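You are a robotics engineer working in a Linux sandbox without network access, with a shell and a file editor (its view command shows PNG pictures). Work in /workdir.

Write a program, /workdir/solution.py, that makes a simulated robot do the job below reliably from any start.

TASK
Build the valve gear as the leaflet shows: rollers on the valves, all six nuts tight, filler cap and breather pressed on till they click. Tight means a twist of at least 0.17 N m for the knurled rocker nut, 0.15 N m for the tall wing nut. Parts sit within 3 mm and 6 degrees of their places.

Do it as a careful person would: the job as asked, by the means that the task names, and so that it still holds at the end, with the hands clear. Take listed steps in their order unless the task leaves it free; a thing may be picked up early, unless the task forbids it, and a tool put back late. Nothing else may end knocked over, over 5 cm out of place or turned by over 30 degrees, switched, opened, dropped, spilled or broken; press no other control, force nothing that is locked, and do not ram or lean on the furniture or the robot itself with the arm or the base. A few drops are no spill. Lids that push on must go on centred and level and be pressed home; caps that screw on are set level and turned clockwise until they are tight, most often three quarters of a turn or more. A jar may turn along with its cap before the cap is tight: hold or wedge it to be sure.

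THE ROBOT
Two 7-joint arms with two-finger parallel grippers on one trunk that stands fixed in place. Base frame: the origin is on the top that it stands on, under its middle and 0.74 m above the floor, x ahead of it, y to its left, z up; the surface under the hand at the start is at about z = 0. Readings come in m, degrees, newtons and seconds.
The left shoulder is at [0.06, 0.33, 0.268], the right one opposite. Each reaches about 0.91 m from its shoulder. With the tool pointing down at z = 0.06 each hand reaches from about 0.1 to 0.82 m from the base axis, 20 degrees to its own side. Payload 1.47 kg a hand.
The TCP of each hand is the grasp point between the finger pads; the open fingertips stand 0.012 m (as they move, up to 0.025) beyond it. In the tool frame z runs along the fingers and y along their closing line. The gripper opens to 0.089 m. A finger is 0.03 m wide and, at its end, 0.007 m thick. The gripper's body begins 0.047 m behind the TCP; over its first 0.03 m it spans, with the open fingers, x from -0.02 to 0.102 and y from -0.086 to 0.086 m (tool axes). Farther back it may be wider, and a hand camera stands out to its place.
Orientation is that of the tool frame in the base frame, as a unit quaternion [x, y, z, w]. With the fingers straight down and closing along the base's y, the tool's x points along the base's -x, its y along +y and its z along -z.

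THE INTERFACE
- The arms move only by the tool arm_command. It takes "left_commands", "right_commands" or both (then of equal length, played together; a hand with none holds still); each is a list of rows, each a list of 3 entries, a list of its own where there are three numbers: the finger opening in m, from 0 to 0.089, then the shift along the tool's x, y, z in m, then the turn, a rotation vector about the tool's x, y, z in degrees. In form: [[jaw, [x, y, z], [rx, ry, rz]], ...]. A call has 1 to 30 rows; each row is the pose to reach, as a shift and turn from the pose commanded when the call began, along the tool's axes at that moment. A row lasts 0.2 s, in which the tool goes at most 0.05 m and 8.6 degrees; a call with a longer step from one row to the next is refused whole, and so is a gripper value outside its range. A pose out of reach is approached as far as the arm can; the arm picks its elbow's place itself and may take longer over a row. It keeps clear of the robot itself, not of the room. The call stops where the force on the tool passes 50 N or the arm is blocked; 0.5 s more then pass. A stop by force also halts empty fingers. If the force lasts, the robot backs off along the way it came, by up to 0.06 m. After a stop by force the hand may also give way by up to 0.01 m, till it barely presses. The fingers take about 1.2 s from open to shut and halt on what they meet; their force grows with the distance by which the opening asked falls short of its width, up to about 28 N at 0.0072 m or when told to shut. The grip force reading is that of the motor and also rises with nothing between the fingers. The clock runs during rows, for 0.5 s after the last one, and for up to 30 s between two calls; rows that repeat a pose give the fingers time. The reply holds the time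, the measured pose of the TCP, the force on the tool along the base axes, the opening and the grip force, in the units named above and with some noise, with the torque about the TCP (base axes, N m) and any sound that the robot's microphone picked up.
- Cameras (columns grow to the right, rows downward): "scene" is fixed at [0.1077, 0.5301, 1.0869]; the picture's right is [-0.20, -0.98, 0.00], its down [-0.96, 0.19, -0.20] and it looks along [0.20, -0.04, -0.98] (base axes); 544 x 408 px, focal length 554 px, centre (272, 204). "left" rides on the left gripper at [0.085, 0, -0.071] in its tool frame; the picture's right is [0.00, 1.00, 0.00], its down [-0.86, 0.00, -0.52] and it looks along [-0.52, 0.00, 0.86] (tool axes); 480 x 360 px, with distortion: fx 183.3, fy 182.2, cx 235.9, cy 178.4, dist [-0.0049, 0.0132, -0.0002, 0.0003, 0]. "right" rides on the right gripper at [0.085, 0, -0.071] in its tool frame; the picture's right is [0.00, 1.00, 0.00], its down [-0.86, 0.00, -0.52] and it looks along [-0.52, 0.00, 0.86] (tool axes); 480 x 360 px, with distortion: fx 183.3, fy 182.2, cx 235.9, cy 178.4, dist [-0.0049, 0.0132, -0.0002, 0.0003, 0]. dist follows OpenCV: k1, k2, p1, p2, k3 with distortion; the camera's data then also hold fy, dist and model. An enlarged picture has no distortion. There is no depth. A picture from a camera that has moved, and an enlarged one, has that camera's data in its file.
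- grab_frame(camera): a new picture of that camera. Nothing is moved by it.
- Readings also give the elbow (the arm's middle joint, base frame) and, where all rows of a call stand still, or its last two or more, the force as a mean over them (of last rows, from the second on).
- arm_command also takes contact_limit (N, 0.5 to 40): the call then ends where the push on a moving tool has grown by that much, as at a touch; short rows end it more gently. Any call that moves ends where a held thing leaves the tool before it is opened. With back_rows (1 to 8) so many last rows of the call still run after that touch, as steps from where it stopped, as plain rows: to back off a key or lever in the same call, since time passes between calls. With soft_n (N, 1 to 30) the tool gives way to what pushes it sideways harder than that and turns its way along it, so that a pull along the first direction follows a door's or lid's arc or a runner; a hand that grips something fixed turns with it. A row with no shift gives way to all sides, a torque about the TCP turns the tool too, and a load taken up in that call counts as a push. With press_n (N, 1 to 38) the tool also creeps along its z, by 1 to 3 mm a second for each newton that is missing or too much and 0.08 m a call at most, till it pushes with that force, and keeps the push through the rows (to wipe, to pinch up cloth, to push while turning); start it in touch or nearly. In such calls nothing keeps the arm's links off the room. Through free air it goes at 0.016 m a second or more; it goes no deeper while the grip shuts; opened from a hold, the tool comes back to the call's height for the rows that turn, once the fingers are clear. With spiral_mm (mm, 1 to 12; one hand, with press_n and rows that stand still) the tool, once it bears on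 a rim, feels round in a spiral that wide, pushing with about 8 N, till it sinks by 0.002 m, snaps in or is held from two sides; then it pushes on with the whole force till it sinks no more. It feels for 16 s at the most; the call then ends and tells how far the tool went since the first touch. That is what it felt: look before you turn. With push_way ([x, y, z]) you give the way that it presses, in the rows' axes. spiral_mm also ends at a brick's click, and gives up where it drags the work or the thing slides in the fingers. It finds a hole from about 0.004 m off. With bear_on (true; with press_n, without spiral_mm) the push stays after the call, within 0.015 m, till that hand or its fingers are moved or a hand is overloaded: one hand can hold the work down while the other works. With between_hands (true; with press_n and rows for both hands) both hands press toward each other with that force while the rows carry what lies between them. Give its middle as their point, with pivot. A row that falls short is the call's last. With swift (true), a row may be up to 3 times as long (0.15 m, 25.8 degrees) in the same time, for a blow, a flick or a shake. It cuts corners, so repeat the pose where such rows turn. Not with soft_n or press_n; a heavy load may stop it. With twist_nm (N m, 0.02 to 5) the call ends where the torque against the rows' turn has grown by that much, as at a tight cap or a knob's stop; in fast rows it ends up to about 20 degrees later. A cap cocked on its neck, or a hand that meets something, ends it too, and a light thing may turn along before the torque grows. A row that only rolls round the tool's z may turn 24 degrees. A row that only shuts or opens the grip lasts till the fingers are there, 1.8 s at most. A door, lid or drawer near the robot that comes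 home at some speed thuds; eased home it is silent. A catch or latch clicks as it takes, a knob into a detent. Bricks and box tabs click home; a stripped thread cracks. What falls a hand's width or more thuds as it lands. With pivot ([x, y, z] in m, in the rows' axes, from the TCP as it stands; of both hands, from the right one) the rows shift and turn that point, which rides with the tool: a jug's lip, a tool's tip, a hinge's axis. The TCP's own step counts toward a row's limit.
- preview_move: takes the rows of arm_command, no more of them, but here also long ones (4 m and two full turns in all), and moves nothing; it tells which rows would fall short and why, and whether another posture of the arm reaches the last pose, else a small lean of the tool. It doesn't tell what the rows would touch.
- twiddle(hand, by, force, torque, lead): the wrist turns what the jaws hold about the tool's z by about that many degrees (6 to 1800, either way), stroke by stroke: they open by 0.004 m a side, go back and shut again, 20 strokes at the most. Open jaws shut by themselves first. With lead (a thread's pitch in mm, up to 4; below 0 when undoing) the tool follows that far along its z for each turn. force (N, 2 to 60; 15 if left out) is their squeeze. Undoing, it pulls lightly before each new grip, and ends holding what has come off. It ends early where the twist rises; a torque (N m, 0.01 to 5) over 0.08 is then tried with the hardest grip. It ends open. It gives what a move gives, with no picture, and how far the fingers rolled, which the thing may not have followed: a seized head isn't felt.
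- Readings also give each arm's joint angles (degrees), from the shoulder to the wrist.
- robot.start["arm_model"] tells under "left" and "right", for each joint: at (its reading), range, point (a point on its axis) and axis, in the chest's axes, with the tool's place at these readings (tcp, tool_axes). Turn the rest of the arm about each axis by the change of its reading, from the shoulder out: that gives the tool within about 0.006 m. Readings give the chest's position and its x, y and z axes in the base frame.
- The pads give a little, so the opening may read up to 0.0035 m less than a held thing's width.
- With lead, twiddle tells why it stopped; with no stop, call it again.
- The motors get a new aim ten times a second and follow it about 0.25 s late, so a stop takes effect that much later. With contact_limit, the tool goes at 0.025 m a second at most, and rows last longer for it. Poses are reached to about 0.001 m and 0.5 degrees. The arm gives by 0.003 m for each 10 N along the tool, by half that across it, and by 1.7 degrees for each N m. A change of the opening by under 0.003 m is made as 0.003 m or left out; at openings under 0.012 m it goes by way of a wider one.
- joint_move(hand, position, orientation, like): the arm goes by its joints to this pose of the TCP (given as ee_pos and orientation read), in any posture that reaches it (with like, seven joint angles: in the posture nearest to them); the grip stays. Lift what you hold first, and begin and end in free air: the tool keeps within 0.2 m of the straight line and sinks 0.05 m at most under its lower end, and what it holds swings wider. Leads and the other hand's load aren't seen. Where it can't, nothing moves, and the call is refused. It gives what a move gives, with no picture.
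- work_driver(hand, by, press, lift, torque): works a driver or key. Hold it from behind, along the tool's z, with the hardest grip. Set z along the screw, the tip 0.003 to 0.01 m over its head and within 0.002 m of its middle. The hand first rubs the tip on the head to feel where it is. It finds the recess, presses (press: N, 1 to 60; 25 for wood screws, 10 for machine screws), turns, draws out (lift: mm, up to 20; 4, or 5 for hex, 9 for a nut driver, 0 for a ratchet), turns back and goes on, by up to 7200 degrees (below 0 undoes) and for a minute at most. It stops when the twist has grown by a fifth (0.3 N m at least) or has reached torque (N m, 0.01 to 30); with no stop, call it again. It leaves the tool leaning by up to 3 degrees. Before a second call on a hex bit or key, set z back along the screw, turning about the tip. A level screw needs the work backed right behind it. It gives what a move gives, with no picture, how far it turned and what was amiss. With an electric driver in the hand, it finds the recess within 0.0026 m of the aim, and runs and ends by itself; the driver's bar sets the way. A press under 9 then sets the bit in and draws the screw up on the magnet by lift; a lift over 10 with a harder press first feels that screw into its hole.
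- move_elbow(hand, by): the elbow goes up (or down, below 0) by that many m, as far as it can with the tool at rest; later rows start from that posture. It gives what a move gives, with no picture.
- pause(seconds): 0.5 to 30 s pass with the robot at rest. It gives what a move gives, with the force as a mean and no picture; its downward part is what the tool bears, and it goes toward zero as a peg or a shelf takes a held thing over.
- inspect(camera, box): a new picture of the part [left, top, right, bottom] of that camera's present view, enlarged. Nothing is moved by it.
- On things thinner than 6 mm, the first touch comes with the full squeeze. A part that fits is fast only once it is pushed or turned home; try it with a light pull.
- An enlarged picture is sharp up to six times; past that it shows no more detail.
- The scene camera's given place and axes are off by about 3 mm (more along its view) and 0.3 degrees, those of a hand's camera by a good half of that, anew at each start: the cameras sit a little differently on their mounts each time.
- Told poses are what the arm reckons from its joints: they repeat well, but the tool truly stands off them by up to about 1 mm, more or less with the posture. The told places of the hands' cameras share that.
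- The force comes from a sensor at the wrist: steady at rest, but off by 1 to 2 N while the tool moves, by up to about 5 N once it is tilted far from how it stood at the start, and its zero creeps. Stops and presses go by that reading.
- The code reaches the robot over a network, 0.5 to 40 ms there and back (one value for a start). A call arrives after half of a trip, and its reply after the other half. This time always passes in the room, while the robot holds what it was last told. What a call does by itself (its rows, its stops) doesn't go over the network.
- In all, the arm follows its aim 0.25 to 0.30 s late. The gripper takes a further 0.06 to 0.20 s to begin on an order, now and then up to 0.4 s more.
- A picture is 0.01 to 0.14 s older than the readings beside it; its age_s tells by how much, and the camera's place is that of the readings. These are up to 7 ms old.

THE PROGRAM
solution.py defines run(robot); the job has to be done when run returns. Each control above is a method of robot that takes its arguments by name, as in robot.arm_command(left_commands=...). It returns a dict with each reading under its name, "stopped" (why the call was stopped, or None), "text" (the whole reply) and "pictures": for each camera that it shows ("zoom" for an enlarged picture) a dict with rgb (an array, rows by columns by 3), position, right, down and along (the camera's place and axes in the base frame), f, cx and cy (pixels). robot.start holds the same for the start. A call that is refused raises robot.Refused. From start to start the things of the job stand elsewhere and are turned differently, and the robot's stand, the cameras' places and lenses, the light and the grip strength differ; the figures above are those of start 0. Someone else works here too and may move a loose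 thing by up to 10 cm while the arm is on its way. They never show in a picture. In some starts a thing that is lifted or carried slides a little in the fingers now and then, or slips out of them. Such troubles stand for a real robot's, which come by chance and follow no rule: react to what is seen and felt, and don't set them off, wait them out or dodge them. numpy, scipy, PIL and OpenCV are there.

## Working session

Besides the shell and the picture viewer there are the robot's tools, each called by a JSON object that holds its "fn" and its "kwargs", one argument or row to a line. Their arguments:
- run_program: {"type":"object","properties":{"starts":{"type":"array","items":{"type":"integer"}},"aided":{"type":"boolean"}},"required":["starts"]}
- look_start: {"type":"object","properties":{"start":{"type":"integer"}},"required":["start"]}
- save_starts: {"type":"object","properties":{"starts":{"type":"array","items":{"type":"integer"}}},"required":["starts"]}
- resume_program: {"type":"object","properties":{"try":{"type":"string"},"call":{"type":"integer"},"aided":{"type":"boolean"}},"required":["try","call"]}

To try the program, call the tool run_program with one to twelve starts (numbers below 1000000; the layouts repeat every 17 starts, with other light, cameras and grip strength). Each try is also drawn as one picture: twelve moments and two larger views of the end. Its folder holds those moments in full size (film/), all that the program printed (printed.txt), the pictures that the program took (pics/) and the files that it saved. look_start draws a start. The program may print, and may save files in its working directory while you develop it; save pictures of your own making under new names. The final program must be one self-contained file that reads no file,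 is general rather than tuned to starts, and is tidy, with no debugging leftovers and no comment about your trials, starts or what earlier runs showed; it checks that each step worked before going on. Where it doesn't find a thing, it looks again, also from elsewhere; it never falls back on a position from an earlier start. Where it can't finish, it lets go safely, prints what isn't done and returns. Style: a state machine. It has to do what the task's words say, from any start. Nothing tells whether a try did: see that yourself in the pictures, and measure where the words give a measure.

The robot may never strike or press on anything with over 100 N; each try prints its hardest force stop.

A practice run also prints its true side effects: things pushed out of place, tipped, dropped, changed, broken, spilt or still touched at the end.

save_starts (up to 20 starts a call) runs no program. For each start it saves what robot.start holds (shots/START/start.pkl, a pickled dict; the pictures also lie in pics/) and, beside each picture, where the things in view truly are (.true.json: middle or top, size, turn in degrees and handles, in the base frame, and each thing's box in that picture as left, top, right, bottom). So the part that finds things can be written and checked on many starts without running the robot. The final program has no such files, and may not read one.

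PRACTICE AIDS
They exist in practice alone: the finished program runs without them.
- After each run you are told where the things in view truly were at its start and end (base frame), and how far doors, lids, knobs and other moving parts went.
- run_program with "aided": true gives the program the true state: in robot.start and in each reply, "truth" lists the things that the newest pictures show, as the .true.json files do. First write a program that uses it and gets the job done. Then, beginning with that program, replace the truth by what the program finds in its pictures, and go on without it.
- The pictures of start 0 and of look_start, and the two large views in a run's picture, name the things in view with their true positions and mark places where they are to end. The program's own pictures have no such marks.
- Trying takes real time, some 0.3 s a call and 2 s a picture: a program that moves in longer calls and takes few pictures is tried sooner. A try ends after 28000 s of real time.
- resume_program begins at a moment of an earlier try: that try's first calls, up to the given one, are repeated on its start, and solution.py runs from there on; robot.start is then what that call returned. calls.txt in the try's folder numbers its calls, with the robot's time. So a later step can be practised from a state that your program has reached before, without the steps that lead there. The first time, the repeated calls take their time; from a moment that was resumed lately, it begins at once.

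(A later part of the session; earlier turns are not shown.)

```bash
cd /workdir; sed -n 135,185p runs/025_start69/log.txt | cut -c1-230; echo ...; sed -n 385,400p runs/025_start69/log.txt | cut -c1-230;  sed -n 432,446p runs/025_start69/log.txt | cut -c1-230
```

```text
  hold 211 <(386.0,439.1,54.1) yaw 31.8 tilt 0.2 m195 e0.83 t0.68> [-0.3  0.1  0.5] [-0. -0.  0.] <(385.3,438.6,53.5) yaw 31.9 tilt 0.9 m200 e0.84 t0.68> [-1.1  0.1  1.1] [-0.1 -0.7 -0.1]
286 cpu47 FIT 16 pushrod guide
  true [0.8 0.1 0.6] yaw 180 tilt 0/0.3
  hold 215 <(314.7,351.8,88.0) yaw 0.1 tilt 0.4 m82 e0.77 t0.29> [-0.5  0.1  0.4] [-0.   0.1 -0. ] <(314.3,351.7,87.5) yaw 0.2 tilt 0.7 m85 e0.78 t0.28> [-0.9  0.1  0.9] [-0.1  0.4 -0.1]
  head <(289.9,392.3,-0.6) yaw 0.0 tilt 0.0 m989 e0.59 t0.74> [-0.2  0.1 -0.6] error 0.5
  lowered 0 to -0.4 [-1.6  0.5  3.5] [-0.12, -0.01, -0.03] None
299 cpu48 FASTEN 16 pushrod guide
302 cpu48 CHECK 16 pushrod guide
  check [221] <(315.7,352.0,49.1) yaw 0.1 tilt 0.1 m88 e0.80 t0.47> [ 0.6 -0.2 -1. ] [ 0.8 -0.2 -0.1] yaw 180 tilt 0/0.1
302 cpu48 CHOOSE 15 
302 cpu48 MEASURE 15 pushrod guide
  swing (323.3,352.4,121.7) yaw 0.1 tilt 0.3v [-15. -34.  12. 165.   8.  48. -11.] -> (113.3,168.2,116.7) yaw 41.4 tilt 21.5v [ 46. -46.  24. 155.  10.  90. 102.] 1
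  examined pushrod guide [225, 228] <(134.8,242.7,-0.2) yaw -6.1 tilt 0.1 m469 e0.89 t0.79> from (136.2,242.5,-0.9) yaw -6.0 tilt 6.9
310 cpu50 PLAN 15 pushrod guide
  preview (137.8,242.4,26.2) yaw 173.9 tilt 22.5v left hand would fall short: row 1 (row 1: the arm would meet the robot's body; short by 0.069 m and 55.0 degrees; another posture of the arm reaches the last pose)
  plan seat (137.8,242.4,26.2) yaw 173.9 tilt 22.5v G (3.0,0.0,26.2) yaw 180.0 tilt 22.5v w 0.058 open 0.07 6.5
310 cpu50 PICK 15 pushrod guide
  swing (188.0,230.6,130.5) yaw 87.2 tilt 28.0v [ 18. -42.  -6. 169.  15.  75.  91.] -> (137.8,242.3,71.2) yaw 173.9 tilt 22.5v [  30.  -24.   -1.  141. -171.  -84.   21.] 2
TROUBLE PICK the arm fell short by 0.076 m: stopped in row 6 (left hand): the arm was blocked (arm near the robot's body); the commanded pose is now the measured one
326 cpu51 RECOVER 15 pushrod guide
329 cpu51 CHOOSE 15 pushrod guide
329 cpu51 MEASURE 15 pushrod guide
329 cpu51 PLAN 15 pushrod guide
  preview (137.8,242.4,26.2) yaw 173.9 tilt 22.5v left hand would fall short: row 1 (row 1: the arm would meet the robot's body; short by 0.063 m and 0.0 degrees; another posture of the arm reaches the last pose)
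  plan seat (137.8,242.4,26.2) yaw 173.9 tilt 22.5v G (3.0,0.0,26.2) yaw 180.0 tilt 22.5v w 0.058 open 0.07 7.2
329 cpu51 PICK 15 pushrod guide
  swing (142.3,241.7,102.7) yaw 173.9 tilt 22.8v [  53.   -3.  -26.  154. -171.  -51.   15.] -> (137.8,242.3,71.2) yaw 173.9 tilt 22.5v [  28.  -14.   -1.  145. -172.  -71.   17.] 1
TROUBLE PICK the arm fell short by 0.032 m: None
335 cpu52 RECOVER 15 pushrod guide
338 cpu52 CHOOSE 15 pushrod guide
338 cpu52 MEASURE 15 pushrod guide
338 cpu52 PLAN 15 pushrod guide
  preview (132.9,224.8,27.0) yaw -96.1 tilt 0.1v left hand would fall short: row 1 (row 1: the arm would meet the robot's body; short by 0.078 m and 62.0 degrees; another posture of the arm reaches the last pose)
  plan move (132.9,224.8,27.0) yaw -96.1 tilt 0.1v G (0.0,-18.0,27.0) yaw -90.0 tilt 0.0v w 0.016 open 0.028 7.2
338 cpu52 PICK 15 pushrod guide
  swing (158.0,239.9,139.3) yaw 173.9 tilt 22.6v [  40.   -7.  -13.  149. -172.  -59.   16.] -> (132.9,224.8,72.0) yaw -96.1 tilt 0.1v [  11.  -44.   23.  156. -163.  -67.  105.] 1
TROUBLE PICK the arm fell short by 0.035 m: None
345 cpu53 RECOVER 15 pushrod guide
345 cpu53 CHOOSE 15 pushrod guide
345 cpu53 MEASURE 15 pushrod guide
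345 cpu53 PLAN 15 pushrod guide
  plan move (133.5,230.5,29.9) yaw -96.1 tilt 33.8v G (-0.0,-12.2,29.9) yaw -90.0 tilt 33.8v w 0.016 open 0.028 7.3
345 cpu53 PICK 15 pushrod guide
  swing (150.4,210.6,226.2) yaw -103.0 tilt 5.1v [  30.  -41.   13.  150. -171.  -65.  114.] -> (133.5,230.5,74.9) yaw -96.1 tilt 33.8v [ 74. -44.   2. 158. -10.  97. -20.] 2
  pre-grasp 260 <(134.6,243.1,-0.2) yaw -6.0 tilt 0.0 m176 e0.93 t0.82> [-0.2  0.4 -0.2]
  gripped 0.0161 [ 0.1 -0.5  0.1] [-0.3 -0.1  0.2]
  true [0.4 0.6 0.4] yaw 0 tilt 0/0.0
  hold 267 <(134.7,242.7,54.4) yaw -6.1 tilt 0.2 m42 e0.76 t0.12> [-0.1 -0.1  0.4] [0.  0.1 0.1] <(135.0,244.9,53.8) yaw -6.1 tilt 0.3 m52 e0.82 t0.12> [-1.6 -0.1  2.1] [ 0.3 -0.  -0.2]
366 cpu54 LAY_DOWN 15 pushrod guide
  preview (152.6,581.9,31.7) yaw -0.1 tilt 33.7v left hand would fall short: row 1 (row 1: the arm would meet the robot's body; short by 0.335 m and 90.0 degrees; another posture of the arm reaches the last pose)
  swing (133.5,230.1,84.7) yaw -96.2 tilt 33.6v [ 72. -29.   2. 170. -11.  71. -15.] -> (152.6,581.9,71.7) yaw -0.1 tilt 33.7v [-54. -21.   5. 144. -23.  81. -41.] 1
...
1233 cpu173 MEASURE 8 knurled nut
  examined knurled nut [535, 537] <(112.1,402.6,15.5) yaw 32.7 tilt 0.2v m234 e0.81 t0.73> from (111.8,402.2,13.8) yaw -8.6 tilt 2.2v
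  swing (107.8,488.7,89.1) yaw -108.7 tilt 26.3v [ -23.  -67.  -72.  164.  -42.   82. -150.] -> (120.0,502.0,75.1) yaw -53.1 tilt 41.2v [ -66.  -18.   -1.  142.   -3.   97. -126.] 1
  third view 541 <(112.3,402.4,14.7) yaw 36.9 tilt 0.5v m373 e0.80 t0.81>
1245 cpu175 PLAN 8 knurled nut
  plan move (114.3,416.1,27.3) yaw -97.7 tilt 55.8v G (9.8,-9.8,-12.3) yaw 135.0 tilt 56.3 w 0.022 open 0.034 13.6
1245 cpu175 PICK 8 knurled nut
  swing (119.7,501.8,75.0) yaw -53.0 tilt 41.3v [ -62.   -2.   -5.  151.   -3.   73. -125.] -> (114.3,416.1,72.3) yaw -97.7 tilt 55.8v [  -7.  -28.  -65.  142.   -4.  105. -153.] 1
  pre-grasp 546 <(111.9,401.8,14.9) yaw 36.9 tilt 0.5v m77 e0.86 t0.30> [-0.3 -0.6 -0. ]
TROUBLE PICK the arm fell short by 0.035 m: None
1254 cpu176 RECOVER 8 knurled nut
1257 cpu176 CHOOSE 8 knurled nut
1257 cpu176 MEASURE 8 knurled nut
  swing (120.0,454.3,111.0) yaw -97.3 tilt 55.8v [  12.  -24.  -89.  149.   -9.   88. -156.] -> (221.5,316.0,117.2) yaw -140.8 tilt 14.2v [  47.  -62.  -24.  161.  -24.   93. -102.] 1
  examined knurled nut [552, 554] <(164.6,308.6,0.4) yaw 4.6 tilt 0.4 m171 e0.73 t0.77> from (168.0,306.4,2.9) yaw 150.2 tilt 5.1
1266 cpu177 PLAN 8 knurled nut
1520 cpu181 CHECK 8 knurled nut
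  check [604] <(290.1,412.2,94.2) yaw 169.1 tilt 2.7 m108 e0.77 t0.95> [-0.  -0.   0.1] [-0.1 -0.2 -0.4] yaw -57 tilt 0/0.1
1520 cpu182 CHOOSE 7 
1520 cpu182 MEASURE 7 knurled nut
  examined knurled nut [606, 608] <(111.7,402.4,14.9) yaw -11.5 tilt 0.4v m227 e0.83 t0.67> from (111.9,401.8,14.9) yaw 36.9 tilt 0.5v
  third view 610 <(111.8,402.3,14.6) yaw -16.6 tilt 0.4v m363 e0.81 t0.77>
1530 cpu183 PLAN 7 knurled nut
  plan move (119.0,414.1,27.2) yaw -121.7 tilt 55.8v G (3.6,-13.4,-12.3) yaw 105.0 tilt 56.3 w 0.022 open 0.034 13.0
1530 cpu183 PICK 7 knurled nut
  pre-grasp 613 <(111.6,401.9,14.8) yaw -16.6 tilt 0.4v m76 e0.87 t0.30> [-0.1 -0.4 -0.1]
  gripped 0.0224 [-0.6  0.   0.4] [0.1 0.7 0.2]
TROUBLE PICK the arm fell short by 0.025 m: None
1545 cpu183 RECOVER 7 knurled nut
  holding 0.0224  (119.2,414.1,32.7) yaw -120.3 tilt 55.5v
1547 cpu183 LAY_DOWN 7 knurled nut
```

```bash
cd /workdir; cat dev/src/60_plan.py
```

```text
# ---------------------------------------------------------------- choosing how to take a part and put it down

STEEPEST = 58  # how far the tool may lean
MARGINS = ((6, 3, 0.0), (4, 1, 0.4), (2, 0, 1.0))  # the gaps (mm) inside and outside the open fingers, and their cost
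OFFSETS = np.array([0, -4, 4, -8, 8, -12, 12, -18, 18, -27, 27, -34, 34]) * MM  # along a grip, from its middle
PITCHES = np.array([tool_down(0, pitch) for pitch in np.arange(0, 360, 11.25)])


@dataclass
class Stance:
    """A pose of the tool at a part, the opening with which the fingers come or go, and how awkward it all is.
    For taking a part: also the tool's pose in the part's frame, the width there, and whether it suits the seat."""
    T: np.ndarray
    opening: float
    cost: float
    G: np.ndarray = None
    width: float = 0.0
    to_seat: bool = False


def lean_of(tools):
    return np.degrees(np.arccos(np.clip(-tools[..., 2, 2], -1, 1)))


def lifted(tools, heights):
    """Tool poses raised at right angles to their closing lines, so that what is between the pads stays there."""
    up = unit(Z - tools[..., 2:3, 1] * tools[..., :3, 1])
    tools = tools.copy()
    tools[..., :3, 3] += up * np.expand_dims(heights / up[..., 2], -1)
    return tools


def corners(shape, T):
    low, high = shape.cloud.min(0), shape.cloud.max(0)
    return carry(T, list(itertools.product(*zip(low, high))))


def likenesses(kind, T):
    """All poses in which a part stands as it does at T."""
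    return [centred(kind.shape, T @ twin @ turned, carry(T, kind.shape.centre))
            for twin in (UPRIGHT, *kind.twins) for turned in (ALL_ROUND if kind.is_round else [UPRIGHT])]


def tidied(kind, T):
    """The same pose with the part's z as high as its twins allow and, if it is round, its y level."""
    T = max((centred(kind.shape, T @ twin, carry(T, kind.shape.centre)) for twin in (UPRIGHT, *kind.twins)),
            key=lambda twin: round(twin[2, 2], 3))
    return T @ turn(Z, np.degrees(np.arctan2(-T[2, 1], -T[2, 0]))) if kind.is_round and abs(T[2, 2]) < 0.999 else T


def nearest_likeness(kind, target, T):
    """The pose, of those in which a part stands as at target, to which it turns least from T."""
    twins = [centred(kind.shape, target @ twin, carry(target, kind.shape.centre)) for twin in (UPRIGHT, *kind.twins)]
    if kind.is_round:
        twins = [pose(twin[:3, 3], swung(T[:3, 2], twin[:3, 2])[:3, :3] @ T[:3, :3]) for twin in twins]
    return min(twins, key=lambda twin: span(spin_of(twin @ inverse(T))))


def sits(kind, T, seat):
    """Whether a part at T is in its place; what is screwed on may end turned any way."""
    seat = nearest_likeness(kind, seat, T)
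    askew = angle(T[:3, 2], seat[:3, 2]) if kind.torque else span(spin_of(T @ inverse(seat)))
    return span(carry(T, kind.shape.centre), carry(seat, kind.shape.centre)) < 0.003 and askew < 6


def lies_on(upper, lower):
    """Whether lifting the lower part would lift the upper one."""
    cloud = carry(upper.T, upper.shape.cloud)
    return any(lower.shape.solids.at(shift(z=z) @ lower.T).distance(cloud).min() < -2 * MM for z in (0.006, 0.014, 0.03))


@lru_cache(maxsize=None)
def faces(shape, grip, way):
    """Points between the two faces that a grip pinches, and points at which the part is wider than that."""
    frame = pose(np.array(grip.middle) * MM) @ grip.ways[way]
    grid, across = carry(frame, box_of_shifts((50, 0, 50), 1)), frame[:3, 1] * MM
    within, beyond = ([shape.solids.distance(grid + side * (grip.width / 2 + more) * across) < 0 for side in (-1, 1)]
                      for more in (-0.15, 1.3))
    return grid[within[0] & within[1]], np.vstack([grid[beyond[0] | beyond[1]][::3], 10 * Z + 10])


def bite(tools, points, width):
    """For each tool pose, how far inside the pads' outline the innermost of the points lies."""
    x, z = (tools[:, :3, k] @ points.T - (tools[:, :3, k] * tools[:, :3, 3]).sum(1)[:, None] for k in (0, 2))
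    return np.minimum(0.015 - np.abs(x), fingertip(width) - z).max(1)


def grasps(part, grip, way, skew, relief):
    """Yields, for each margin, the tool poses at which the pads pinch a part one way, as deep as the things round it
    allow; the same in the frame of the part, which shutting turns by skew; their costs; and the opening."""
    frame, width = part.T @ pose(np.array(grip.middle) * MM) @ grip.ways[way], grip.width * MM
    tools = frame @ PITCHES @ shift(z=grip.depth * MM - fingertip(width))
    tools = tools[lean_of(tools) < STEEPEST]
    along = min(frame[:3, 0], frame[:3, 2], key=lambda axis: abs(axis[2]))
    pitch = np.degrees(np.arccos(np.minimum(1, np.abs(tools[:, :3, 2] @ frame[:3, :3]).max(1))))
    prior = (grip.cost + np.abs(OFFSETS)[:, None] / 0.015 + lean_of(tools) / 50 + pitch / 80 + abs(skew) / 12).ravel()
    pivots = frame[:3, 3] + np.outer(OFFSETS, along)
    turns = np.repeat([pose(pivot) @ turn(Z, skew) @ pose(-pivot) for pivot in pivots], len(tools), 0)
    nominal = np.concatenate([pose(offset * along) @ tools for offset in OFFSETS])
    pinched, wider = (carry(part.T, points) for points in faces(part.shape, grip, way))
    i = np.nonzero(bite(nominal, pinched, width) > 2 * MM)[0]
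    for clearance, leeway, cost in MARGINS:
        opening = min(round(grip.width + 2 * clearance + 0.6 * abs(skew)), 88)
        points = gripper_points(opening, round(grip.width))
        rise = np.maximum(0, relief.rise(turns[i] @ nominal[i], points, leeway) + 0.8 * MM)
        tools = lifted(nominal[i], rise)
        depth, turned = bite(tools, pinched, width), turns[i] @ tools
        inmost = ((corners(part.shape, part.T) - tools[:, None, :3, 3]) @ tools[:, :3, 2:3]).min((1, 2))
        fine = (depth > 2 * MM) & (bite(tools, wider, width) < -MM) & (inmost > -0.04)
        for height in (0.0, 0.006, 0.015):
            fine[fine] = relief.rise(lifted(turned[fine], height), points, leeway) < 0
        costs = prior[i] + cost + rise / 0.02 + 6 * np.maximum(0, 1 - depth / 0.007) ** 2
        if fine.any():
            yield turned[fine], inverse(part.T) @ tools[fine], costs[fine], opening * MM


def settlings(part, G, width):
    """The ways to let a part go over the bench, squarely or askew, for each tool pose G in the part's frame:
    their costs, the directions in the part's frame that then point up, and the heights of its centre."""
    shape, back, angles = part.shape, -G[:, :3, 2], np.radians(np.arange(0, 85, 12))[:, None]
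    own = shape.solids.hulls().reshape(-1, 3) - shape.centre
    hand = carry_all(G, gripper(round(width / MM) + 12, round(width / MM)).hulls().reshape(-1, 3)) - shape.centre
    found, urge = [], 5 * (1 + part.moves)
    for rest, twin in itertools.product(part.kind.rests, (UPRIGHT, *part.kind.twins)):
        up = np.tile((rest @ twin)[2, :3], (len(G), 1))
        up = unit(back * (1, 1, 0) + 1e-6 * X) if part.kind.is_round and abs(rest[2, 2]) < 0.5 else up
        aside = unit(back - (back * up).sum(1)[:, None] * up + 1e-6 * np.roll(up, 1, 1))
        ups = np.cos(angles) * up[:, None] + np.sin(angles) * aside[:, None]
        height, lean = -(ups @ own.T).min(2), np.degrees(np.arccos(np.clip((ups * back[:, None]).sum(2), -1, 1)))
        drop = np.maximum(0, 1.5 * MM - (ups @ hand.transpose(0, 2, 1)).min(2) - height)
        weight = height + 0.25 * height[:, :1] * np.cos(angles.T)  # how high its weight is, to be on the safe side
        may_topple = np.cumsum(np.diff(weight, append=0) < 0, 1) * angles.T > 0
        cost = (urge * (tilt_of(rest) / 90 + 3 * may_topple) + (np.degrees(angles.T) / 24) ** 2 + drop / 0.003
                + np.abs(height - height[:, :1]) / 0.008 + lean / 100 + 100 * (lean > STEEPEST + 8))
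        found.append((cost, ups, height + drop))
    return [np.concatenate(arrays, 1) for arrays in zip(*found)]


def suits_seat(kind, grip, G):
    """Which tool poses in a part's frame leave the tool upright enough to fit the part; a fastener needs it square."""
    lean = np.min([lean_of(twin @ G) for twin in (UPRIGHT, *kind.twins)], 0)
    is_square = (lean < 1) & (np.linalg.norm(G[:, :2, 3], axis=1) < MM)
    return (grip.cost < 1) & (lean < kind.slant if kind.slant else is_square)


def easiest(arm, stances, path_of):
    """Yields the stances that the arm can take along a path of poses, the least awkward first."""
    waiting, ready = sorted(stances, key=lambda s: s.cost), []
    while waiting or ready:
        if ready and (not waiting or ready[0].cost < waiting[0].cost + 0.7):
            yield ready.pop(0)
            continue
        batch, waiting = waiting[:32], waiting[32:]
        postures, strains = arm.chain.postures([path_of(s.T) for s in batch], arm.q)
        for s, cost in zip(batch, 0.7 * strains + effort(arm.q, postures)):
            s.cost += cost
        ready = sorted(ready + [s for s, strain in zip(batch, strains) if strain < HARD], key=lambda s: s.cost)


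def first_reached(arm, stances):
    return next((s for s in itertools.islice(stances, 40) if arm.reaches(s.T, s.opening)), None)


def like_failed(bench, tools):
    """The cost of tool poses for being like those that have not worked."""
    return sum(2 * np.maximum(0, 1 - np.linalg.norm((tools - failed) * (1, 1, 1, 10), axis=(1, 2)) / 0.6)
               for failed in bench.failed_tools)


def options(arm, part, relief, to_seat):
    """For each way that the tool can point, the best stances for taking a part to its seat and to a free spot."""
    kind, best = part.kind, {}
    ways = [(grip, k) for grip in kind.grips for k, way in enumerate(grip.ways) if abs(part.T[2] @ way[:, 1]) < 0.5]
    skews = [0] if kind.is_round and abs(part.T[2, 2]) > 0.7 else [0, -15, 15, -30, 30]
    for (grip, way), skew in itertools.product(ways, skews):
        for tools, G, costs, opening in grasps(part, grip, way, skew, relief):
            costs += 2 * np.maximum(0, 1 - arm.chain.off_foot(tools) / 0.02) ** 2
            costs += like_failed(arm.bench, tools)
            routes = {True: costs + 100 * ~(suits_seat(kind, grip, G) & (to_seat and not skew)),
                      False: costs + 3 + settlings(part, G, grip.width * MM)[0].min(1)}
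            for (direct, costs), i in itertools.product(routes.items(), range(len(tools))):
                key = (grip, direct, *np.round(tools[i, :3, :3], 2).ravel())
                if costs[i] < (best[key].cost if key in best else 100):
                    best[key] = Stance(tools[i], opening, costs[i], G[i], grip.width * MM, direct)
    return best.values()


def at_part(arm, part, seat):
    """The best stance for taking a part: straight to its seat, if one is given, or else to a free spot; or None."""
    relief = Relief(arm.bench.solids(part))
    stances = easiest(arm, options(arm, part, relief, seat is not None), lambda T: [lifted(T, 0.045), T])
    return first_reached(arm, (s for s in stances if not s.to_seat or at_seat(arm, part.kind, seat, s.G, s.width, relief)))


def seat_path(kind, tool):
    """The poses that fitting takes the tool through: over the work, down, and round if it has to screw."""
    return [shift(z=0.07) @ tool, tool] + [tool @ turn(Z, a) for a in (60, 120, 180) if kind.torque]


def at_seat(arm, kind, seat, G, width, relief, slack=MM):
    """The best stance for fitting a part that is held at G (the tool's pose in the part's frame), or None."""
    tools, stances = shift(z=kind.fall) @ np.array(likenesses(kind, seat)) @ G, {}
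    for clearance, leeway, cost in ((2, 0, 0.9), (4, 0, 0.5), (2, 2, 0.4), (4, 2, 0.0)):
        opening = round(width / MM) + 2 * clearance
        rise = relief.rise(tools, gripper_points(opening, round(width / MM)), kind.leeway + leeway)
        costs = cost + np.maximum(0, rise) / MM
        for i in np.nonzero((rise < slack) & (lean_of(tools) < kind.slant + 4))[0]:
            if i not in stances or costs[i] < stances[i].cost:
                stances[i] = Stance(tools[i], opening * MM, costs[i])
    return next(easiest(arm, stances.values(), lambda T: seat_path(kind, T)), None)


def free_spots(bench, part):
    """Places on the bare bench and their costs: best near the part, with room round them and clear of the robot."""
    spots = carry(bench.station, box_of_shifts((200, 280, 0), 10)) * (1, 1, 0)
    solids = bench.solids(part)
    room = np.min([solids.distance(spots + height * Z) for height in (0.003, 0.06)], 0) - min(part.shape.reach, 0.05)
    to_part, to_foot, to_mast = (np.linalg.norm(spots - place, axis=1) for place in (part.centre, bench.feet[0], 0))
    costs = (to_part / 0.4 + (np.maximum(0, 0.05 - room) / 0.04) ** 2 + np.maximum(0, 0.23 - to_foot) / 0.05
             + np.maximum(0, 0.22 - to_mast) / 0.05 + np.maximum(0, -spots[:, 1]) / 0.1)
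    chosen, is_open = [], room > -0.01
    while len(chosen) < 24 and is_open.any():
        chosen.append(np.argmin(costs + 100 * ~is_open))
        is_open &= np.linalg.norm(spots - spots[chosen[-1]], axis=1) > 0.025
    return spots[chosen], costs[chosen]


def at_rest(arm):
    """The best stance for letting the part in the fingers go over a free spot, as near to upright as may be; or None."""
    part, G, width = arm.load, inverse(arm.hold), round(arm.held_width / MM)
    relief, (spots, spot_costs) = Relief(arm.bench.solids(part)), free_spots(arm.bench, part)
    (costs,), (ups,), (heights,) = settlings(part, G[None], arm.held_width)
    points, stances = np.hstack([gripper_points(width + 12, width), columns(carry(arm.hold, part.shape.cloud[::3]))]), []
    for k in np.argsort(costs)[:12]:
        turns = [centred(part.shape, turned @ swung(ups[k], Z), (heights[k] + MM) * Z) @ G for turned in ALL_ROUND[::2]]
        tools = np.concatenate([pose(spot) @ turns for spot in spots])
        total = costs[k] + np.repeat(spot_costs, len(turns)) + like_failed(arm.bench, tools)
        stances += [Stance(tools[i], (width + 12) * MM, total[i]) for i in np.nonzero(relief.rise(tools, points, 8) < 0)[0]]
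    return first_reached(arm, easiest(arm, stances, lambda T: [shift(z=0.06) @ T, T]))
```

```bash
cd /workdir; sed -n 478,560p runs/025_start72/log.txt | cut -c1-210
```

```text
  check [750] <(240.6,382.0,94.6) yaw -50.2 tilt 1.2 m106 e0.74 t0.97> [ 0.2 -0.   0.4] [-0.4  1.  -0.6] yaw 35 tilt 0/0.1
1293 cpu256 CHOOSE 9 
1293 cpu256 MEASURE 9 knurled nut
  examined knurled nut [752, 754] <(321.7,725.4,10.8) yaw 90.2 tilt 90.0v m192 e0.74 t0.86> from (322.4,725.4,12.5) yaw -0.1 tilt 89.8
  third view 756 <(321.8,725.4,10.9) yaw 176.1 tilt 89.7v m258 e0.73 t0.85>
1303 cpu257 PLAN 9 knurled nut
  preview (345.2,725.6,30.2) yaw -179.6 tilt 56.6v left hand would fall short: row 1 (row 1: joint 7 at its end (1 is at the shoulder); short by 0.011 m and 14.0 degrees; another posture of the arm reaches the 
  plan move (345.2,725.6,30.2) yaw -179.6 tilt 56.6v G (-19.3,0.0,23.3) yaw -180.0 tilt 33.8v w 0.022 open 0.034 7.2
1303 cpu258 PICK 9 knurled nut
  swing (283.2,743.2,120.5) yaw -48.7 tilt 11.7v [ -32.    3.  -31.  137.    9.   29. -118.] -> (345.2,725.6,75.2) yaw -179.6 tilt 56.6v [-40.  41.   3.  72. -35. 114. 144.] 1
  pre-grasp 761 <(321.4,725.0,11.2) yaw -180.0 tilt 89.7v m84 e0.78 t0.85> [-0.3 -0.4  0.1]
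  gripped 0.0221 [ 0.4 -0.4 -0.8] [ 0.6  0.  -0. ]
TROUBLE PICK the arm fell short by 0.000 m: stopped in row 2 (left hand): the held thing left the tool; the commanded pose is now the measured one
1325 cpu258 RECOVER 9 knurled nut
  holding 0.0 thud, thud (344.9,724.9,85.3) yaw -179.9 tilt 56.5v
1329 cpu258 IDENTIFY 9 
known: ather [312, 372, 19] 1.68; r cap [230, 229, 29] 1.64; asket [391, 575, 10] 1.54; cover [412, 253, 43] 1.60; d nut [65, 489, 8] 1.34; d nut [126, 401, 8] 1.52; d nut [329, 725, 11] 1.00;
  examined knurled nut [771, 773] <(325.3,729.1,21.9) yaw -105.9 tilt 69.6 m-12 e0.22 t0.47> from (321.4,725.0,11.2) yaw -180.0 tilt 89.7v
   recognised [771, 773] 50 knurled nut <(302.7,728.0,0.4) yaw 178.3 tilt 85.8 m91 e0.50 t0.98> d nut:91 ather:-8
1334 cpu262 IDENTIFY 9 
known: ather [312, 372, 19] 1.68; r cap [230, 229, 29] 1.64; asket [391, 575, 10] 1.54; cover [412, 253, 43] 1.60; d nut [65, 489, 8] 1.34; d nut [126, 401, 8] 1.52;
1334 cpu262 SEARCH 9 
view failed no clear way leads there
view failed no clear way leads there
  swing (490.6,704.0,256.4) yaw -0.0 tilt 12.8v [-58.  14.  24.  98. -18.  63. -28.] -> (-78.5,255.0,208.8) yaw -97.1 tilt 37.7v [142. -41.  24. 130. -11. 117.  60.] 1
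  swing (-79.2,254.6,209.2) yaw -96.9 tilt 37.7v [139. -41.  33. 152.  -3.  93.  66.] -> (-37.7,493.5,213.4) yaw -102.7 tilt 36.3v [155. -50.  55. 142.  31. 112.  84.] 1
  swing (-37.8,493.7,213.2) yaw -102.2 tilt 35.9v [153. -52.  56. 142.  32. 112.  83.] -> (547.8,140.4,264.3) yaw -102.0 tilt 6.7v [ 23.  13.   1.  93.  -5.  79. -77.] 1
1390 cpu267 IDENTIFY 9 
known: ather [312, 372, 19] 1.68; r cap [230, 229, 29] 1.64; asket [391, 575, 10] 1.54; cover [412, 253, 43] 1.60; d nut [65, 489, 8] 1.34; d nut [126, 401, 8] 1.52;
1390 cpu267 SEARCH 9 
   recognised [804] 27 knurled nut <(288.1,551.2,27.0) yaw -4.8 tilt 15.8v m41 e0.42 t0.66> d nut:41
  swing (350.6,511.1,254.7) yaw -55.6 tilt 12.1v [-17. -27. -19. 138.   4.  68. -91.] -> (78.2,191.1,264.0) yaw -100.4 tilt 6.6v [ 49. -71.  17. 154.  14. 102. -44.] 1
  swing (78.7,190.5,264.8) yaw -100.7 tilt 6.3v [ 49. -71.  17. 154.  14. 102. -45.] -> (56.5,809.0,254.5) yaw -100.7 tilt 12.0v [  50.  -97.  -43.   90.  -89.  146. -139.] 1
   recognised [822] 27 knurled nut <(162.0,241.6,8.0) yaw 1.0 tilt 64.6 m7 e0.49 t0.25> d nut:7
1430 cpu272 IDENTIFY 9 
known: ather [312, 372, 19] 1.68; r cap [230, 229, 29] 1.64; asket [391, 575, 10] 1.54; cover [412, 253, 43] 1.60; d nut [65, 489, 8] 1.34; d nut [126, 401, 8] 1.52; d nut [287, 549, 20] 0.84;
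  swing (196.4,347.9,260.3) yaw 33.5 tilt 10.4v [ 66. -82. -29. 152. -27. 117.  87.] -> (254.1,563.0,134.5) yaw -11.3 tilt 6.7v [-49. -26.   1. 146.  -3.  67. -58.] 1
  examined knurled nut [826, 828] <(284.3,544.3,21.0) yaw 178.5 tilt 86.7v m39 e0.33 t0.65> from (288.1,551.2,27.0) yaw 67.3 tilt 15.8v
   recognised [826, 828] 50 breather <(283.2,532.9,-2.2) yaw 1.1 tilt 33.8 m47 e0.26 t0.67> d nut:42 ather:47
1442 cpu275 IDENTIFY 9 
known: ather [312, 372, 19] 1.68; r cap [230, 229, 29] 1.64; asket [391, 575, 10] 1.54; cover [412, 253, 43] 1.60; d nut [65, 489, 8] 1.34; d nut [126, 401, 8] 1.52;
1442 cpu275 CHOOSE 9 
1442 cpu275 MEASURE 9 knurled nut
  examined knurled nut [830, 832] <(68.6,489.7,4.5) yaw 21.6 tilt 39.4 m184 e0.72 t0.85> from (69.4,490.2,2.8) yaw -164.4 tilt 40.4
  third view 834 <(68.9,489.4,3.2) yaw -173.4 tilt 38.8 m263 e0.68 t0.86>
1456 cpu277 PLAN 9 knurled nut
  plan seat (50.1,484.6,29.7) yaw 14.4 tilt 38.8v G (-0.8,0.0,32.0) yaw 180.0 tilt 0.0v w 0.022 open 0.034 5.0
1456 cpu277 PICK 9 knurled nut
  swing (98.6,533.7,116.6) yaw -98.1 tilt 14.6v [ -46.  -48.  -22.  171.  -33.   65. -142.] -> (50.1,484.6,74.7) yaw 14.4 tilt 38.8v [-136.  -22.   -7.  147. -153.  -82.   42.] 2
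  pre-grasp 842 <(67.1,489.7,4.2) yaw -166.5 tilt 38.8 m99 e0.75 t0.88> [-1.8  0.3 -0. ]
  gripped 0.0228 [ 0.1 -1.  -0.4] [0.6 0.4 0.2]
  true [ 0.7 -0.7 -0.8] yaw 18 tilt 39/38.9
  hold 849 <(66.8,488.8,58.5) yaw -166.5 tilt 39.1 m94 e0.68 t0.93> [-0.4 -0.   0.3] [0.  0.1 0. ] <(66.9,489.0,56.8) yaw -166.5 tilt 40.5 m103 e0.74 t0.94> [-1.3 -0.2  1.8] [0.2 1.6 0. ]
1483 cpu278 FIT 9 knurled nut
  swing (48.6,484.5,84.6) yaw 13.8 tilt 38.9v [-133.   10.  -20.  158. -144.  -50.    7.] -> (241.9,423.1,196.1) yaw 30.3 tilt 0.3v [-125.  -65.   53.  149. -134.  -86.  109.] 1
  true [-0.3 -0.7 -0.6] yaw 23 tilt 0/0.1
  hold 858 <(240.3,421.6,112.0) yaw -150.0 tilt 0.2 m88 e0.59 t0.98> [-0.   0.1  0.2] [ 0.   0.1 -0. ] <(239.5,421.2,110.5) yaw -149.7 tilt 2.0 m96 e0.65 t0.99> [-0.9  0.   1.7] [ 0.5  1.9 -0.3]
  head <(240.1,442.9,-0.1) yaw 0.2 tilt 0.1 m346 e0.62 t0.57> [-0.2  1.  -0.2] error 1.4
  lowered 0 to 8.1 [ 0.8 -0.5 -0.1] [0.14, 0.07, -0.02] stopped in row 8 (left hand): the force on the tool changed by as much as was asked; the commanded pose now lies on the row's line, as far along as the to
1500 cpu279 FASTEN 9 knurled nut
  twiddle (240.2,423.0,132.1) yaw 38.1 tilt 0.4v 5.7 505.0 the arm has no room for the strokes 
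  twiddle (240.3,423.0,130.6) yaw 83.8 tilt 0.8v 4.3 341.0 None 
  twiddle (240.5,423.0,128.3) yaw 47.0 tilt 0.8v 2.0 337.0 None 
  twiddle (239.4,422.0,127.9) yaw 37.8 tilt 1.1v 1.6 45.0 the arm has no room for the strokes 
  twiddle (239.3,421.6,128.0) yaw 37.9 tilt 1.0v 1.7 2.0 the arm has no room for the strokes 
  twiddle (239.9,422.8,132.0) yaw 63.3 tilt 0.9v 5.6 281.0 None 
TROUBLE FASTEN the knurled nut does not get tight
1859 cpu310 RECOVER 9 knurled nut
1862 cpu310 CHOOSE 9 knurled nut
1862 cpu310 MEASURE 9 knurled nut
  swing (237.3,379.4,220.4) yaw 108.9 tilt 8.8v [ -54.  -37.   18.  149. -161.  -62. -119.] -> (240.6,359.7,210.4) yaw 61.7 tilt 16.6v [  2. -50.   2. 158.  -9.  85.  67.] 2
  examined knurled nut [874, 880] <(240.5,422.1,98.0) yaw 6.6 tilt 3.2 m212 e0.78 t0.94> from (238.6,421.1,99.8) yaw -116.9 tilt 1.1
  third view 882 <(240.4,422.2,97.3) yaw -174.3 tilt 2.6 m314 e0.77 t0.93>
1879 cpu312 PLAN 9 knurled nut
  plan seat (239.0,422.5,128.2) yaw -117.3 tilt 2.6v G (0.0,0.0,31.0) yaw 75.0 tilt 0.0v w 0.022 open 0.034 0.9
1879 cpu312 PICK 9 knurled nut
  swing (257.9,412.2,223.2) yaw 62.5 tilt 24.8v [ -1. -32. -23. 144.  -4.  90.  43.] -> (238.5,422.8,173.2) yaw -117.3 tilt 2.6v [ 22. -31. -35. 145. 161. -60.  63.] 2
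  pre-grasp 889 <(240.3,420.9,97.1) yaw 167.6 tilt 2.6 m96 e0.70 t0.93> [-0.1 -1.3 -0.2]
  gripped 0.0223 [-0.6  0.3 -0.3] [-0.3 -0.   0.2]
1897 cpu312 FASTEN 9 knurled nut
  twiddle (238.0,422.6,126.1) yaw 167.9 tilt 2.3v 0.8 667.0 the twist at the wrist rose to the torque asked for 
1948 cpu312 CHECK 9 knurled nut
  check [898] <(239.5,422.0,94.4) yaw 91.4 tilt 1.7 m100 e0.75 t0.90> [-0.8 -0.   0.3] [-0.3  1.  -0.5] yaw 123 tilt 0/0.1
```

```bash
cd /workdir; sed -n '640,660p;700,800p' runs/025_start72/log.txt | grep -v "swing\|known" | cut -c1-200
```

```text
  examined knurled nut [1039, 1044] <(442.5,532.6,6.8) yaw -10.6 tilt 73.5 m78 e0.30 t0.92> from (444.0,534.3,8.5) yaw -102.1 tilt 56.3
   recognised [1039, 1044] 50 breather <(430.7,525.5,-11.0) yaw -1.0 tilt 30.0 m97 e0.24 t0.80> d nut:71 ather:97
2407 cpu354 IDENTIFY 7 knurled nut
TROUBLE IDENTIFY no knurled nut is in sight
2407 cpu354 RECOVER 7 knurled nut
2417 cpu354 CHOOSE 7 knurled nut
2417 cpu354 SEARCH 7 knurled nut
   recognised [1048] 101 breather <(166.2,811.3,8.0) yaw 99.3 tilt 62.4 m57 e0.11 t0.92> ather:57 d nut:7
2519 cpu422 IDENTIFY 7 knurled nut
  examined breather [1085, 1087] <(312.3,374.8,-0.6) yaw -5.7 tilt 0.1 m394 e0.83 t0.99> from (312.4,371.8,3.2) yaw 2.4 tilt 0.4
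2526 cpu423 IDENTIFY 7 knurled nut
TROUBLE IDENTIFY no knurled nut is in sight
  pre-grasp 1171 <(392.0,575.9,8.0) yaw 169.7 tilt 5.1 m1372 e0.79 t0.97> [ 0.4  1.4 -0.3]
  gripped 0.008 [ 0.7 -0.8 -0.1] [-0.  -0.1  0. ]
  true [ 0.  -0.7 -0.1] yaw -1 tilt 5/5.3
  hold 1178 <(392.0,575.4,63.2) yaw 169.7 tilt 5.2 m975 e0.76 t0.96> [ 0.3  0.2 -0.1] [-0.  -0.3  0. ] <(391.9,575.4,63.2) yaw 169.7 tilt 5.1 m983 e0.76 t0.96> [ 0.3  0.2 -0.1] [-0.2 -0.5  0.1]
2692 cpu439 FIT 6 gasket
  true [-0.3  0.2  0.2] yaw -0 tilt 0/0.0
  hold 1182 <(240.4,441.7,80.5) yaw -179.7 tilt 0.1 m897 e0.74 t0.92> [ 0.1 -0.2  0.3] [ 0.1 -0.   0.1] <(240.5,441.7,80.8) yaw -179.7 tilt 0.4 m897 e0.74 t0.92> [ 0.1 -0.2  0. ] [ 0.5 -0.   0.1]
  head <(240.3,442.2,0.1) yaw 0.1 tilt 0.0 m-54 e0.45 t0.36> [-0.1  0.3  0. ] error 0.7
  lowered 0 to 29.3 [ 0.3 -1.1  0.2] [0.16, 0.11, 0.04] stopped in row 4 (left hand): the force on the tool changed by as much as was asked; the commanded pose now lies on the row's line, as far along
  true [-0.  -0.2  0.7] yaw 0 tilt 0/0.2
  hold 1187 <(240.2,442.2,81.2) yaw 179.9 tilt 0.1 m855 e0.68 t0.92> [-0.1 -0.1  0. ] [ 0.1 -0.   0. ] <(240.4,442.3,82.2) yaw -179.9 tilt 1.1 m871 e0.71 t0.92> [-0.1 -0.3 -1. ] [ 1.2  0.1 -0.2]
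  head <(240.4,442.2,0.2) yaw 0.2 tilt 0.1 m77 e0.52 t0.43> [0.  0.2 0.1] error 0.9
  lowered 1 to 28.4 [ 1.4 -3.3  0.3] [0.15, 0.04, 0.05] stopped in row 5 (left hand): the force on the tool changed by as much as was asked; the commanded pose now lies on the row's line, as far along
TROUBLE FIT the gasket does not go home
2711 cpu440 RECOVER 6 gasket
  holding 0.008  (282.9,446.9,105.2) yaw -89.8 tilt 0.5v
2715 cpu440 FIT 6 gasket
  true [ 0.1 -0.1  0.8] yaw -0 tilt 0/0.1
  hold 1196 <(240.1,442.1,80.2) yaw -179.7 tilt 0.1 m873 e0.72 t0.92> [-0.1 -0.1 -0.1] [ 0.1  0.1 -0.2] <(240.1,442.1,80.5) yaw -179.6 tilt 0.5 m884 e0.74 t0.92> [-0.1 -0.2 -0.4] [ 0.5  0.2 -0.2]
  head <(240.3,442.1,0.1) yaw 0.3 tilt 0.1 m98 e0.53 t0.43> [-0.   0.2 -0. ] error 0.2
  lowered 0 to 26.3 [-0.2 -1.2  0.5] [0.19, 0.02, 0.03] stopped in row 5 (left hand): the force on the tool changed by as much as was asked; the commanded pose now lies on the row's line, as far along
  true [-0.9 -0.2  0.5] yaw -0 tilt 1/0.3
  hold 1201 <(239.9,442.2,81.7) yaw -179.7 tilt 0.2 m841 e0.66 t0.92> [-0.  -0.  -0.2] [ 0.1  0.  -0. ] <(240.1,442.3,82.9) yaw -179.7 tilt 1.3 m863 e0.70 t0.92> [-0.1 -0.2 -1.4] [ 1.5 -0.  -0.1]
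  head <(240.2,442.3,0.2) yaw 0.3 tilt 0.1 m72 e0.52 t0.42> [-0.1  0.4  0.1] error 0.4
  lowered 1 to 29.2 [ 0.  -0.9  0.3] [0.14, 0.05, 0.04] stopped in row 4 (left hand): the force on the tool changed by as much as was asked; the commanded pose now lies on the row's line, as far along
TROUBLE FIT the gasket does not go home
2732 cpu441 RECOVER 6 gasket
  holding 0.008  (283.2,446.9,104.2) yaw -89.8 tilt 0.6v
2736 cpu441 LAY_DOWN 6 gasket
  laid (50.0,561.7,2.6) yaw -89.9 tilt 0.4 [ 0.4 -0.3  0.7]
2748 cpu441 CHOOSE 6 gasket
2748 cpu441 MEASURE 6 gasket
  examined gasket [1213, 1215] <(50.6,561.0,-0.3) yaw 89.9 tilt 0.1 m3158 e0.78 t0.99> from (50.0,561.7,0.0) yaw -89.9 tilt 0.0
2754 cpu443 PLAN 6 gasket
  plan seat (50.6,603.9,25.6) yaw -0.1 tilt 0.1v G (42.9,-0.0,25.4) yaw -90.0 tilt 0.0v w 0.008199999999999999 open 0.02 3.0
2754 cpu443 PICK 6 gasket
  pre-grasp 1219 <(50.3,561.0,-0.3) yaw 90.0 tilt 0.1 m1357 e0.79 t0.97> [-0.3  0.  -0.4]
  gripped 0.008 [0.1 0.7 1.7] [-0.1  0.7  0. ]
  true [-0.7 -0.2 -0. ] yaw -180 tilt 0/0.1
  hold 1226 <(50.4,561.0,54.9) yaw 89.8 tilt 0.1 m1050 e0.77 t0.96> [-0.4  0.2  0.1] [-0.1 -0.1  0.1] <(50.3,560.9,54.7) yaw 89.7 tilt 0.4 m1058 e0.78 t0.96> [-0.4  0.2  0.3] [-0.4 -0.2  0.1]
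2770 cpu443 FIT 6 gasket
  true [ 0.4 -0.1  0.5] yaw 180 tilt 0/0.3
  hold 1230 <(240.9,442.2,80.2) yaw 0.4 tilt 0.4 m975 e0.75 t0.93> [-0.  -0.2  0.3] [0.1 0.  0. ] <(240.9,442.2,80.2) yaw 0.4 tilt 0.5 m971 e0.76 t0.93> [-0.  -0.3  0.3] [0.2 0.1 0. ]
  head <(239.7,442.4,-0.2) yaw 0.2 tilt 0.1 m5 e0.42 t0.42> [-0.7  0.5 -0.3] error 1.6
  lowered 0 to 13.4 [ 0.3 -0.4 -0.3] [0.15, 0.06, 0.03] None
2784 cpu444 FASTEN 6 gasket
2788 cpu444 CHECK 6 gasket
  check [1235] <(241.1,442.0,50.0) yaw 0.3 tilt 0.7 m979 e0.78 t0.97> [ 0.8  0.  -0.1] [-0.3  1.  -0.1] yaw 180 tilt 0/0.1
2788 cpu444 CHOOSE 5 
2788 cpu444 MEASURE 5 cover
2788 cpu444 PLAN 5 cover
  plan seat (412.0,252.9,93.3) yaw -134.7 tilt 0.2v G (-0.0,0.0,92.8) yaw -135.0 tilt 0.0v w 0.027600000000000003 open 0.04 0.1
2788 cpu447 PICK 5 cover
  pre-grasp 1238 <(412.2,252.7,0.1) yaw 0.5 tilt 0.2 m1332 e0.66 t0.89> [ 0.   0.  -0.4]
  gripped 0.0271 [0.  0.8 0.7] [ 0.1  0.3 -0.1]
  true [-0.2  0.2  0.1] yaw -0 tilt 0/0.2
  hold 1245 <(412.5,253.0,55.7) yaw 0.1 tilt 0.2 m1190 e0.65 t0.91> [-0.4  0.1  0. ] [-0.1  0.1  0.4] <(412.5,253.0,55.6) yaw 0.1 tilt 0.2 m1196 e0.65 t0.91> [-0.4  0.1  0.1] [-0.1  0.2  0.4]
2804 cpu447 FIT 5 cover
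  true [-0.5  0.6  1.4] yaw 0 tilt 0/0.3
  hold 1249 <(240.8,441.5,80.4) yaw 0.9 tilt 0.3 m964 e0.57 t0.83> [-0.1 -0.1 -0. ] [-0.1 -0.1 -0.3] <(239.6,441.5,81.8) yaw 0.2 tilt 0.5 m935 e0.53 t0.86> [ 0.7  0.8 -1.5] [-0.4 -0.2  0.4]
  head <(240.1,441.4,0.1) yaw -0.0 tilt 0.1 m149 e0.46 t0.46> [-0.3 -0.5 -0. ] error 2.3
  lowered 0 to -0.2 [ 0.6 -0.1 -2.2] [0.08, 0.11, 0.03] stopped in row 17 (left hand): the force on the tool changed by as much as was asked; the commanded pose now lies on the row's line, as far alon
2819 cpu448 FASTEN 5 cover
2823 cpu448 CHECK 5 cover
  check [1254] <(240.8,442.0,54.0) yaw -0.2 tilt 0.4 m991 e0.66 t0.80> [ 0.5  0.  -0.1] [-0.3  1.   0.7] yaw -0 tilt 0/0.1
2823 cpu448 CHOOSE 4 
2823 cpu448 MEASURE 4 wing nut
  examined wing nut [1257, 1259] <(204.4,164.7,21.4) yaw 0.2 tilt 0.1 m266 e0.70 t0.88> from (205.0,165.8,22.4) yaw 0.1 tilt 0.1
2829 cpu449 PLAN 4 wing nut
  plan seat (204.2,164.8,112.2) yaw 0.2 tilt 0.1v G (0.0,-0.0,90.8) yaw -0.0 tilt 0.0v w 0.0077 open 0.02 0.7
2829 cpu452 PICK 4 wing nut
  pre-grasp 1262 <(203.7,164.9,21.5) yaw 0.1 tilt 0.1 m133 e0.70 t0.89> [-0.7  0.2  0.1]
  gripped 0.008 [0.8 0.4 1.7] [0.2 0.1 0.6]
  true [ 36.4 217.3 -13. ] yaw -17 tilt 0/0.1
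  hold 1269 <(203.5,165.6,75.5) yaw 0.1 tilt 0.2 m107 e0.64 t0.68> [-0.2 -0.   0. ] [-0.1 -0.2  0. ] <(203.2,165.6,75.3) yaw 0.1 tilt 0.3 m107 e0.64 t0.68> [-0.5 -0.   0.2] [-0.1 -0.3 -0. ]
2849 cpu453 FIT 4 wing nut
  true [ -0.   37.1 -18. ] yaw -17 tilt 0/0.2
  hold 1273 <(239.8,345.8,80.4) yaw 0.1 tilt 0.1 m112 e0.56 t0.82> [-0.3 -0.   0.1] [ 0.1 -0.1 -0.1] <(240.9,345.7,82.9) yaw 0.3 tilt 0.5 m109 e0.55 t0.81> [ 0.9  0.  -2.5] [-0.1 -0.4 -0.3]
  head <(239.6,441.6,0.2) yaw 0.1 tilt 0.2 m343 e0.50 t0.64> [-0.8 -0.3  0.1] error 0.3
  lowered 0 to 5.5 [0.5 0.2 0.7] [0.12, 0.25, 0.02] stopped in row 11 (left hand): the force on the tool changed by as much as was asked; the commanded pose now lies on the row's line, as far along as
2862 cpu453 FASTEN 4 wing nut
  stroke (239.9,345.8,155.3) yaw -179.3 tilt 0.4v 5.2 [-2.6  2.7  1.8] [0.13 0.24 0.04] 
  stroke (239.7,346.2,154.9) yaw -179.0 tilt 0.3v 4.8 [ 1.8 -0.3  0.4] [0.03 0.11 0.01] 
  stroke (240.4,346.3,155.0) yaw -178.4 tilt 0.3v 4.9 [ 1.3 -2.4  3.7] [ 0.1  -0.19  0.03] 
TROUBLE FASTEN the arm fell short by 0.240 m: None
2949 cpu458 RECOVER 4 wing nut
2972 cpu460 CHOOSE 4 wing nut
2972 cpu460 MEASURE 4 wing nut
```

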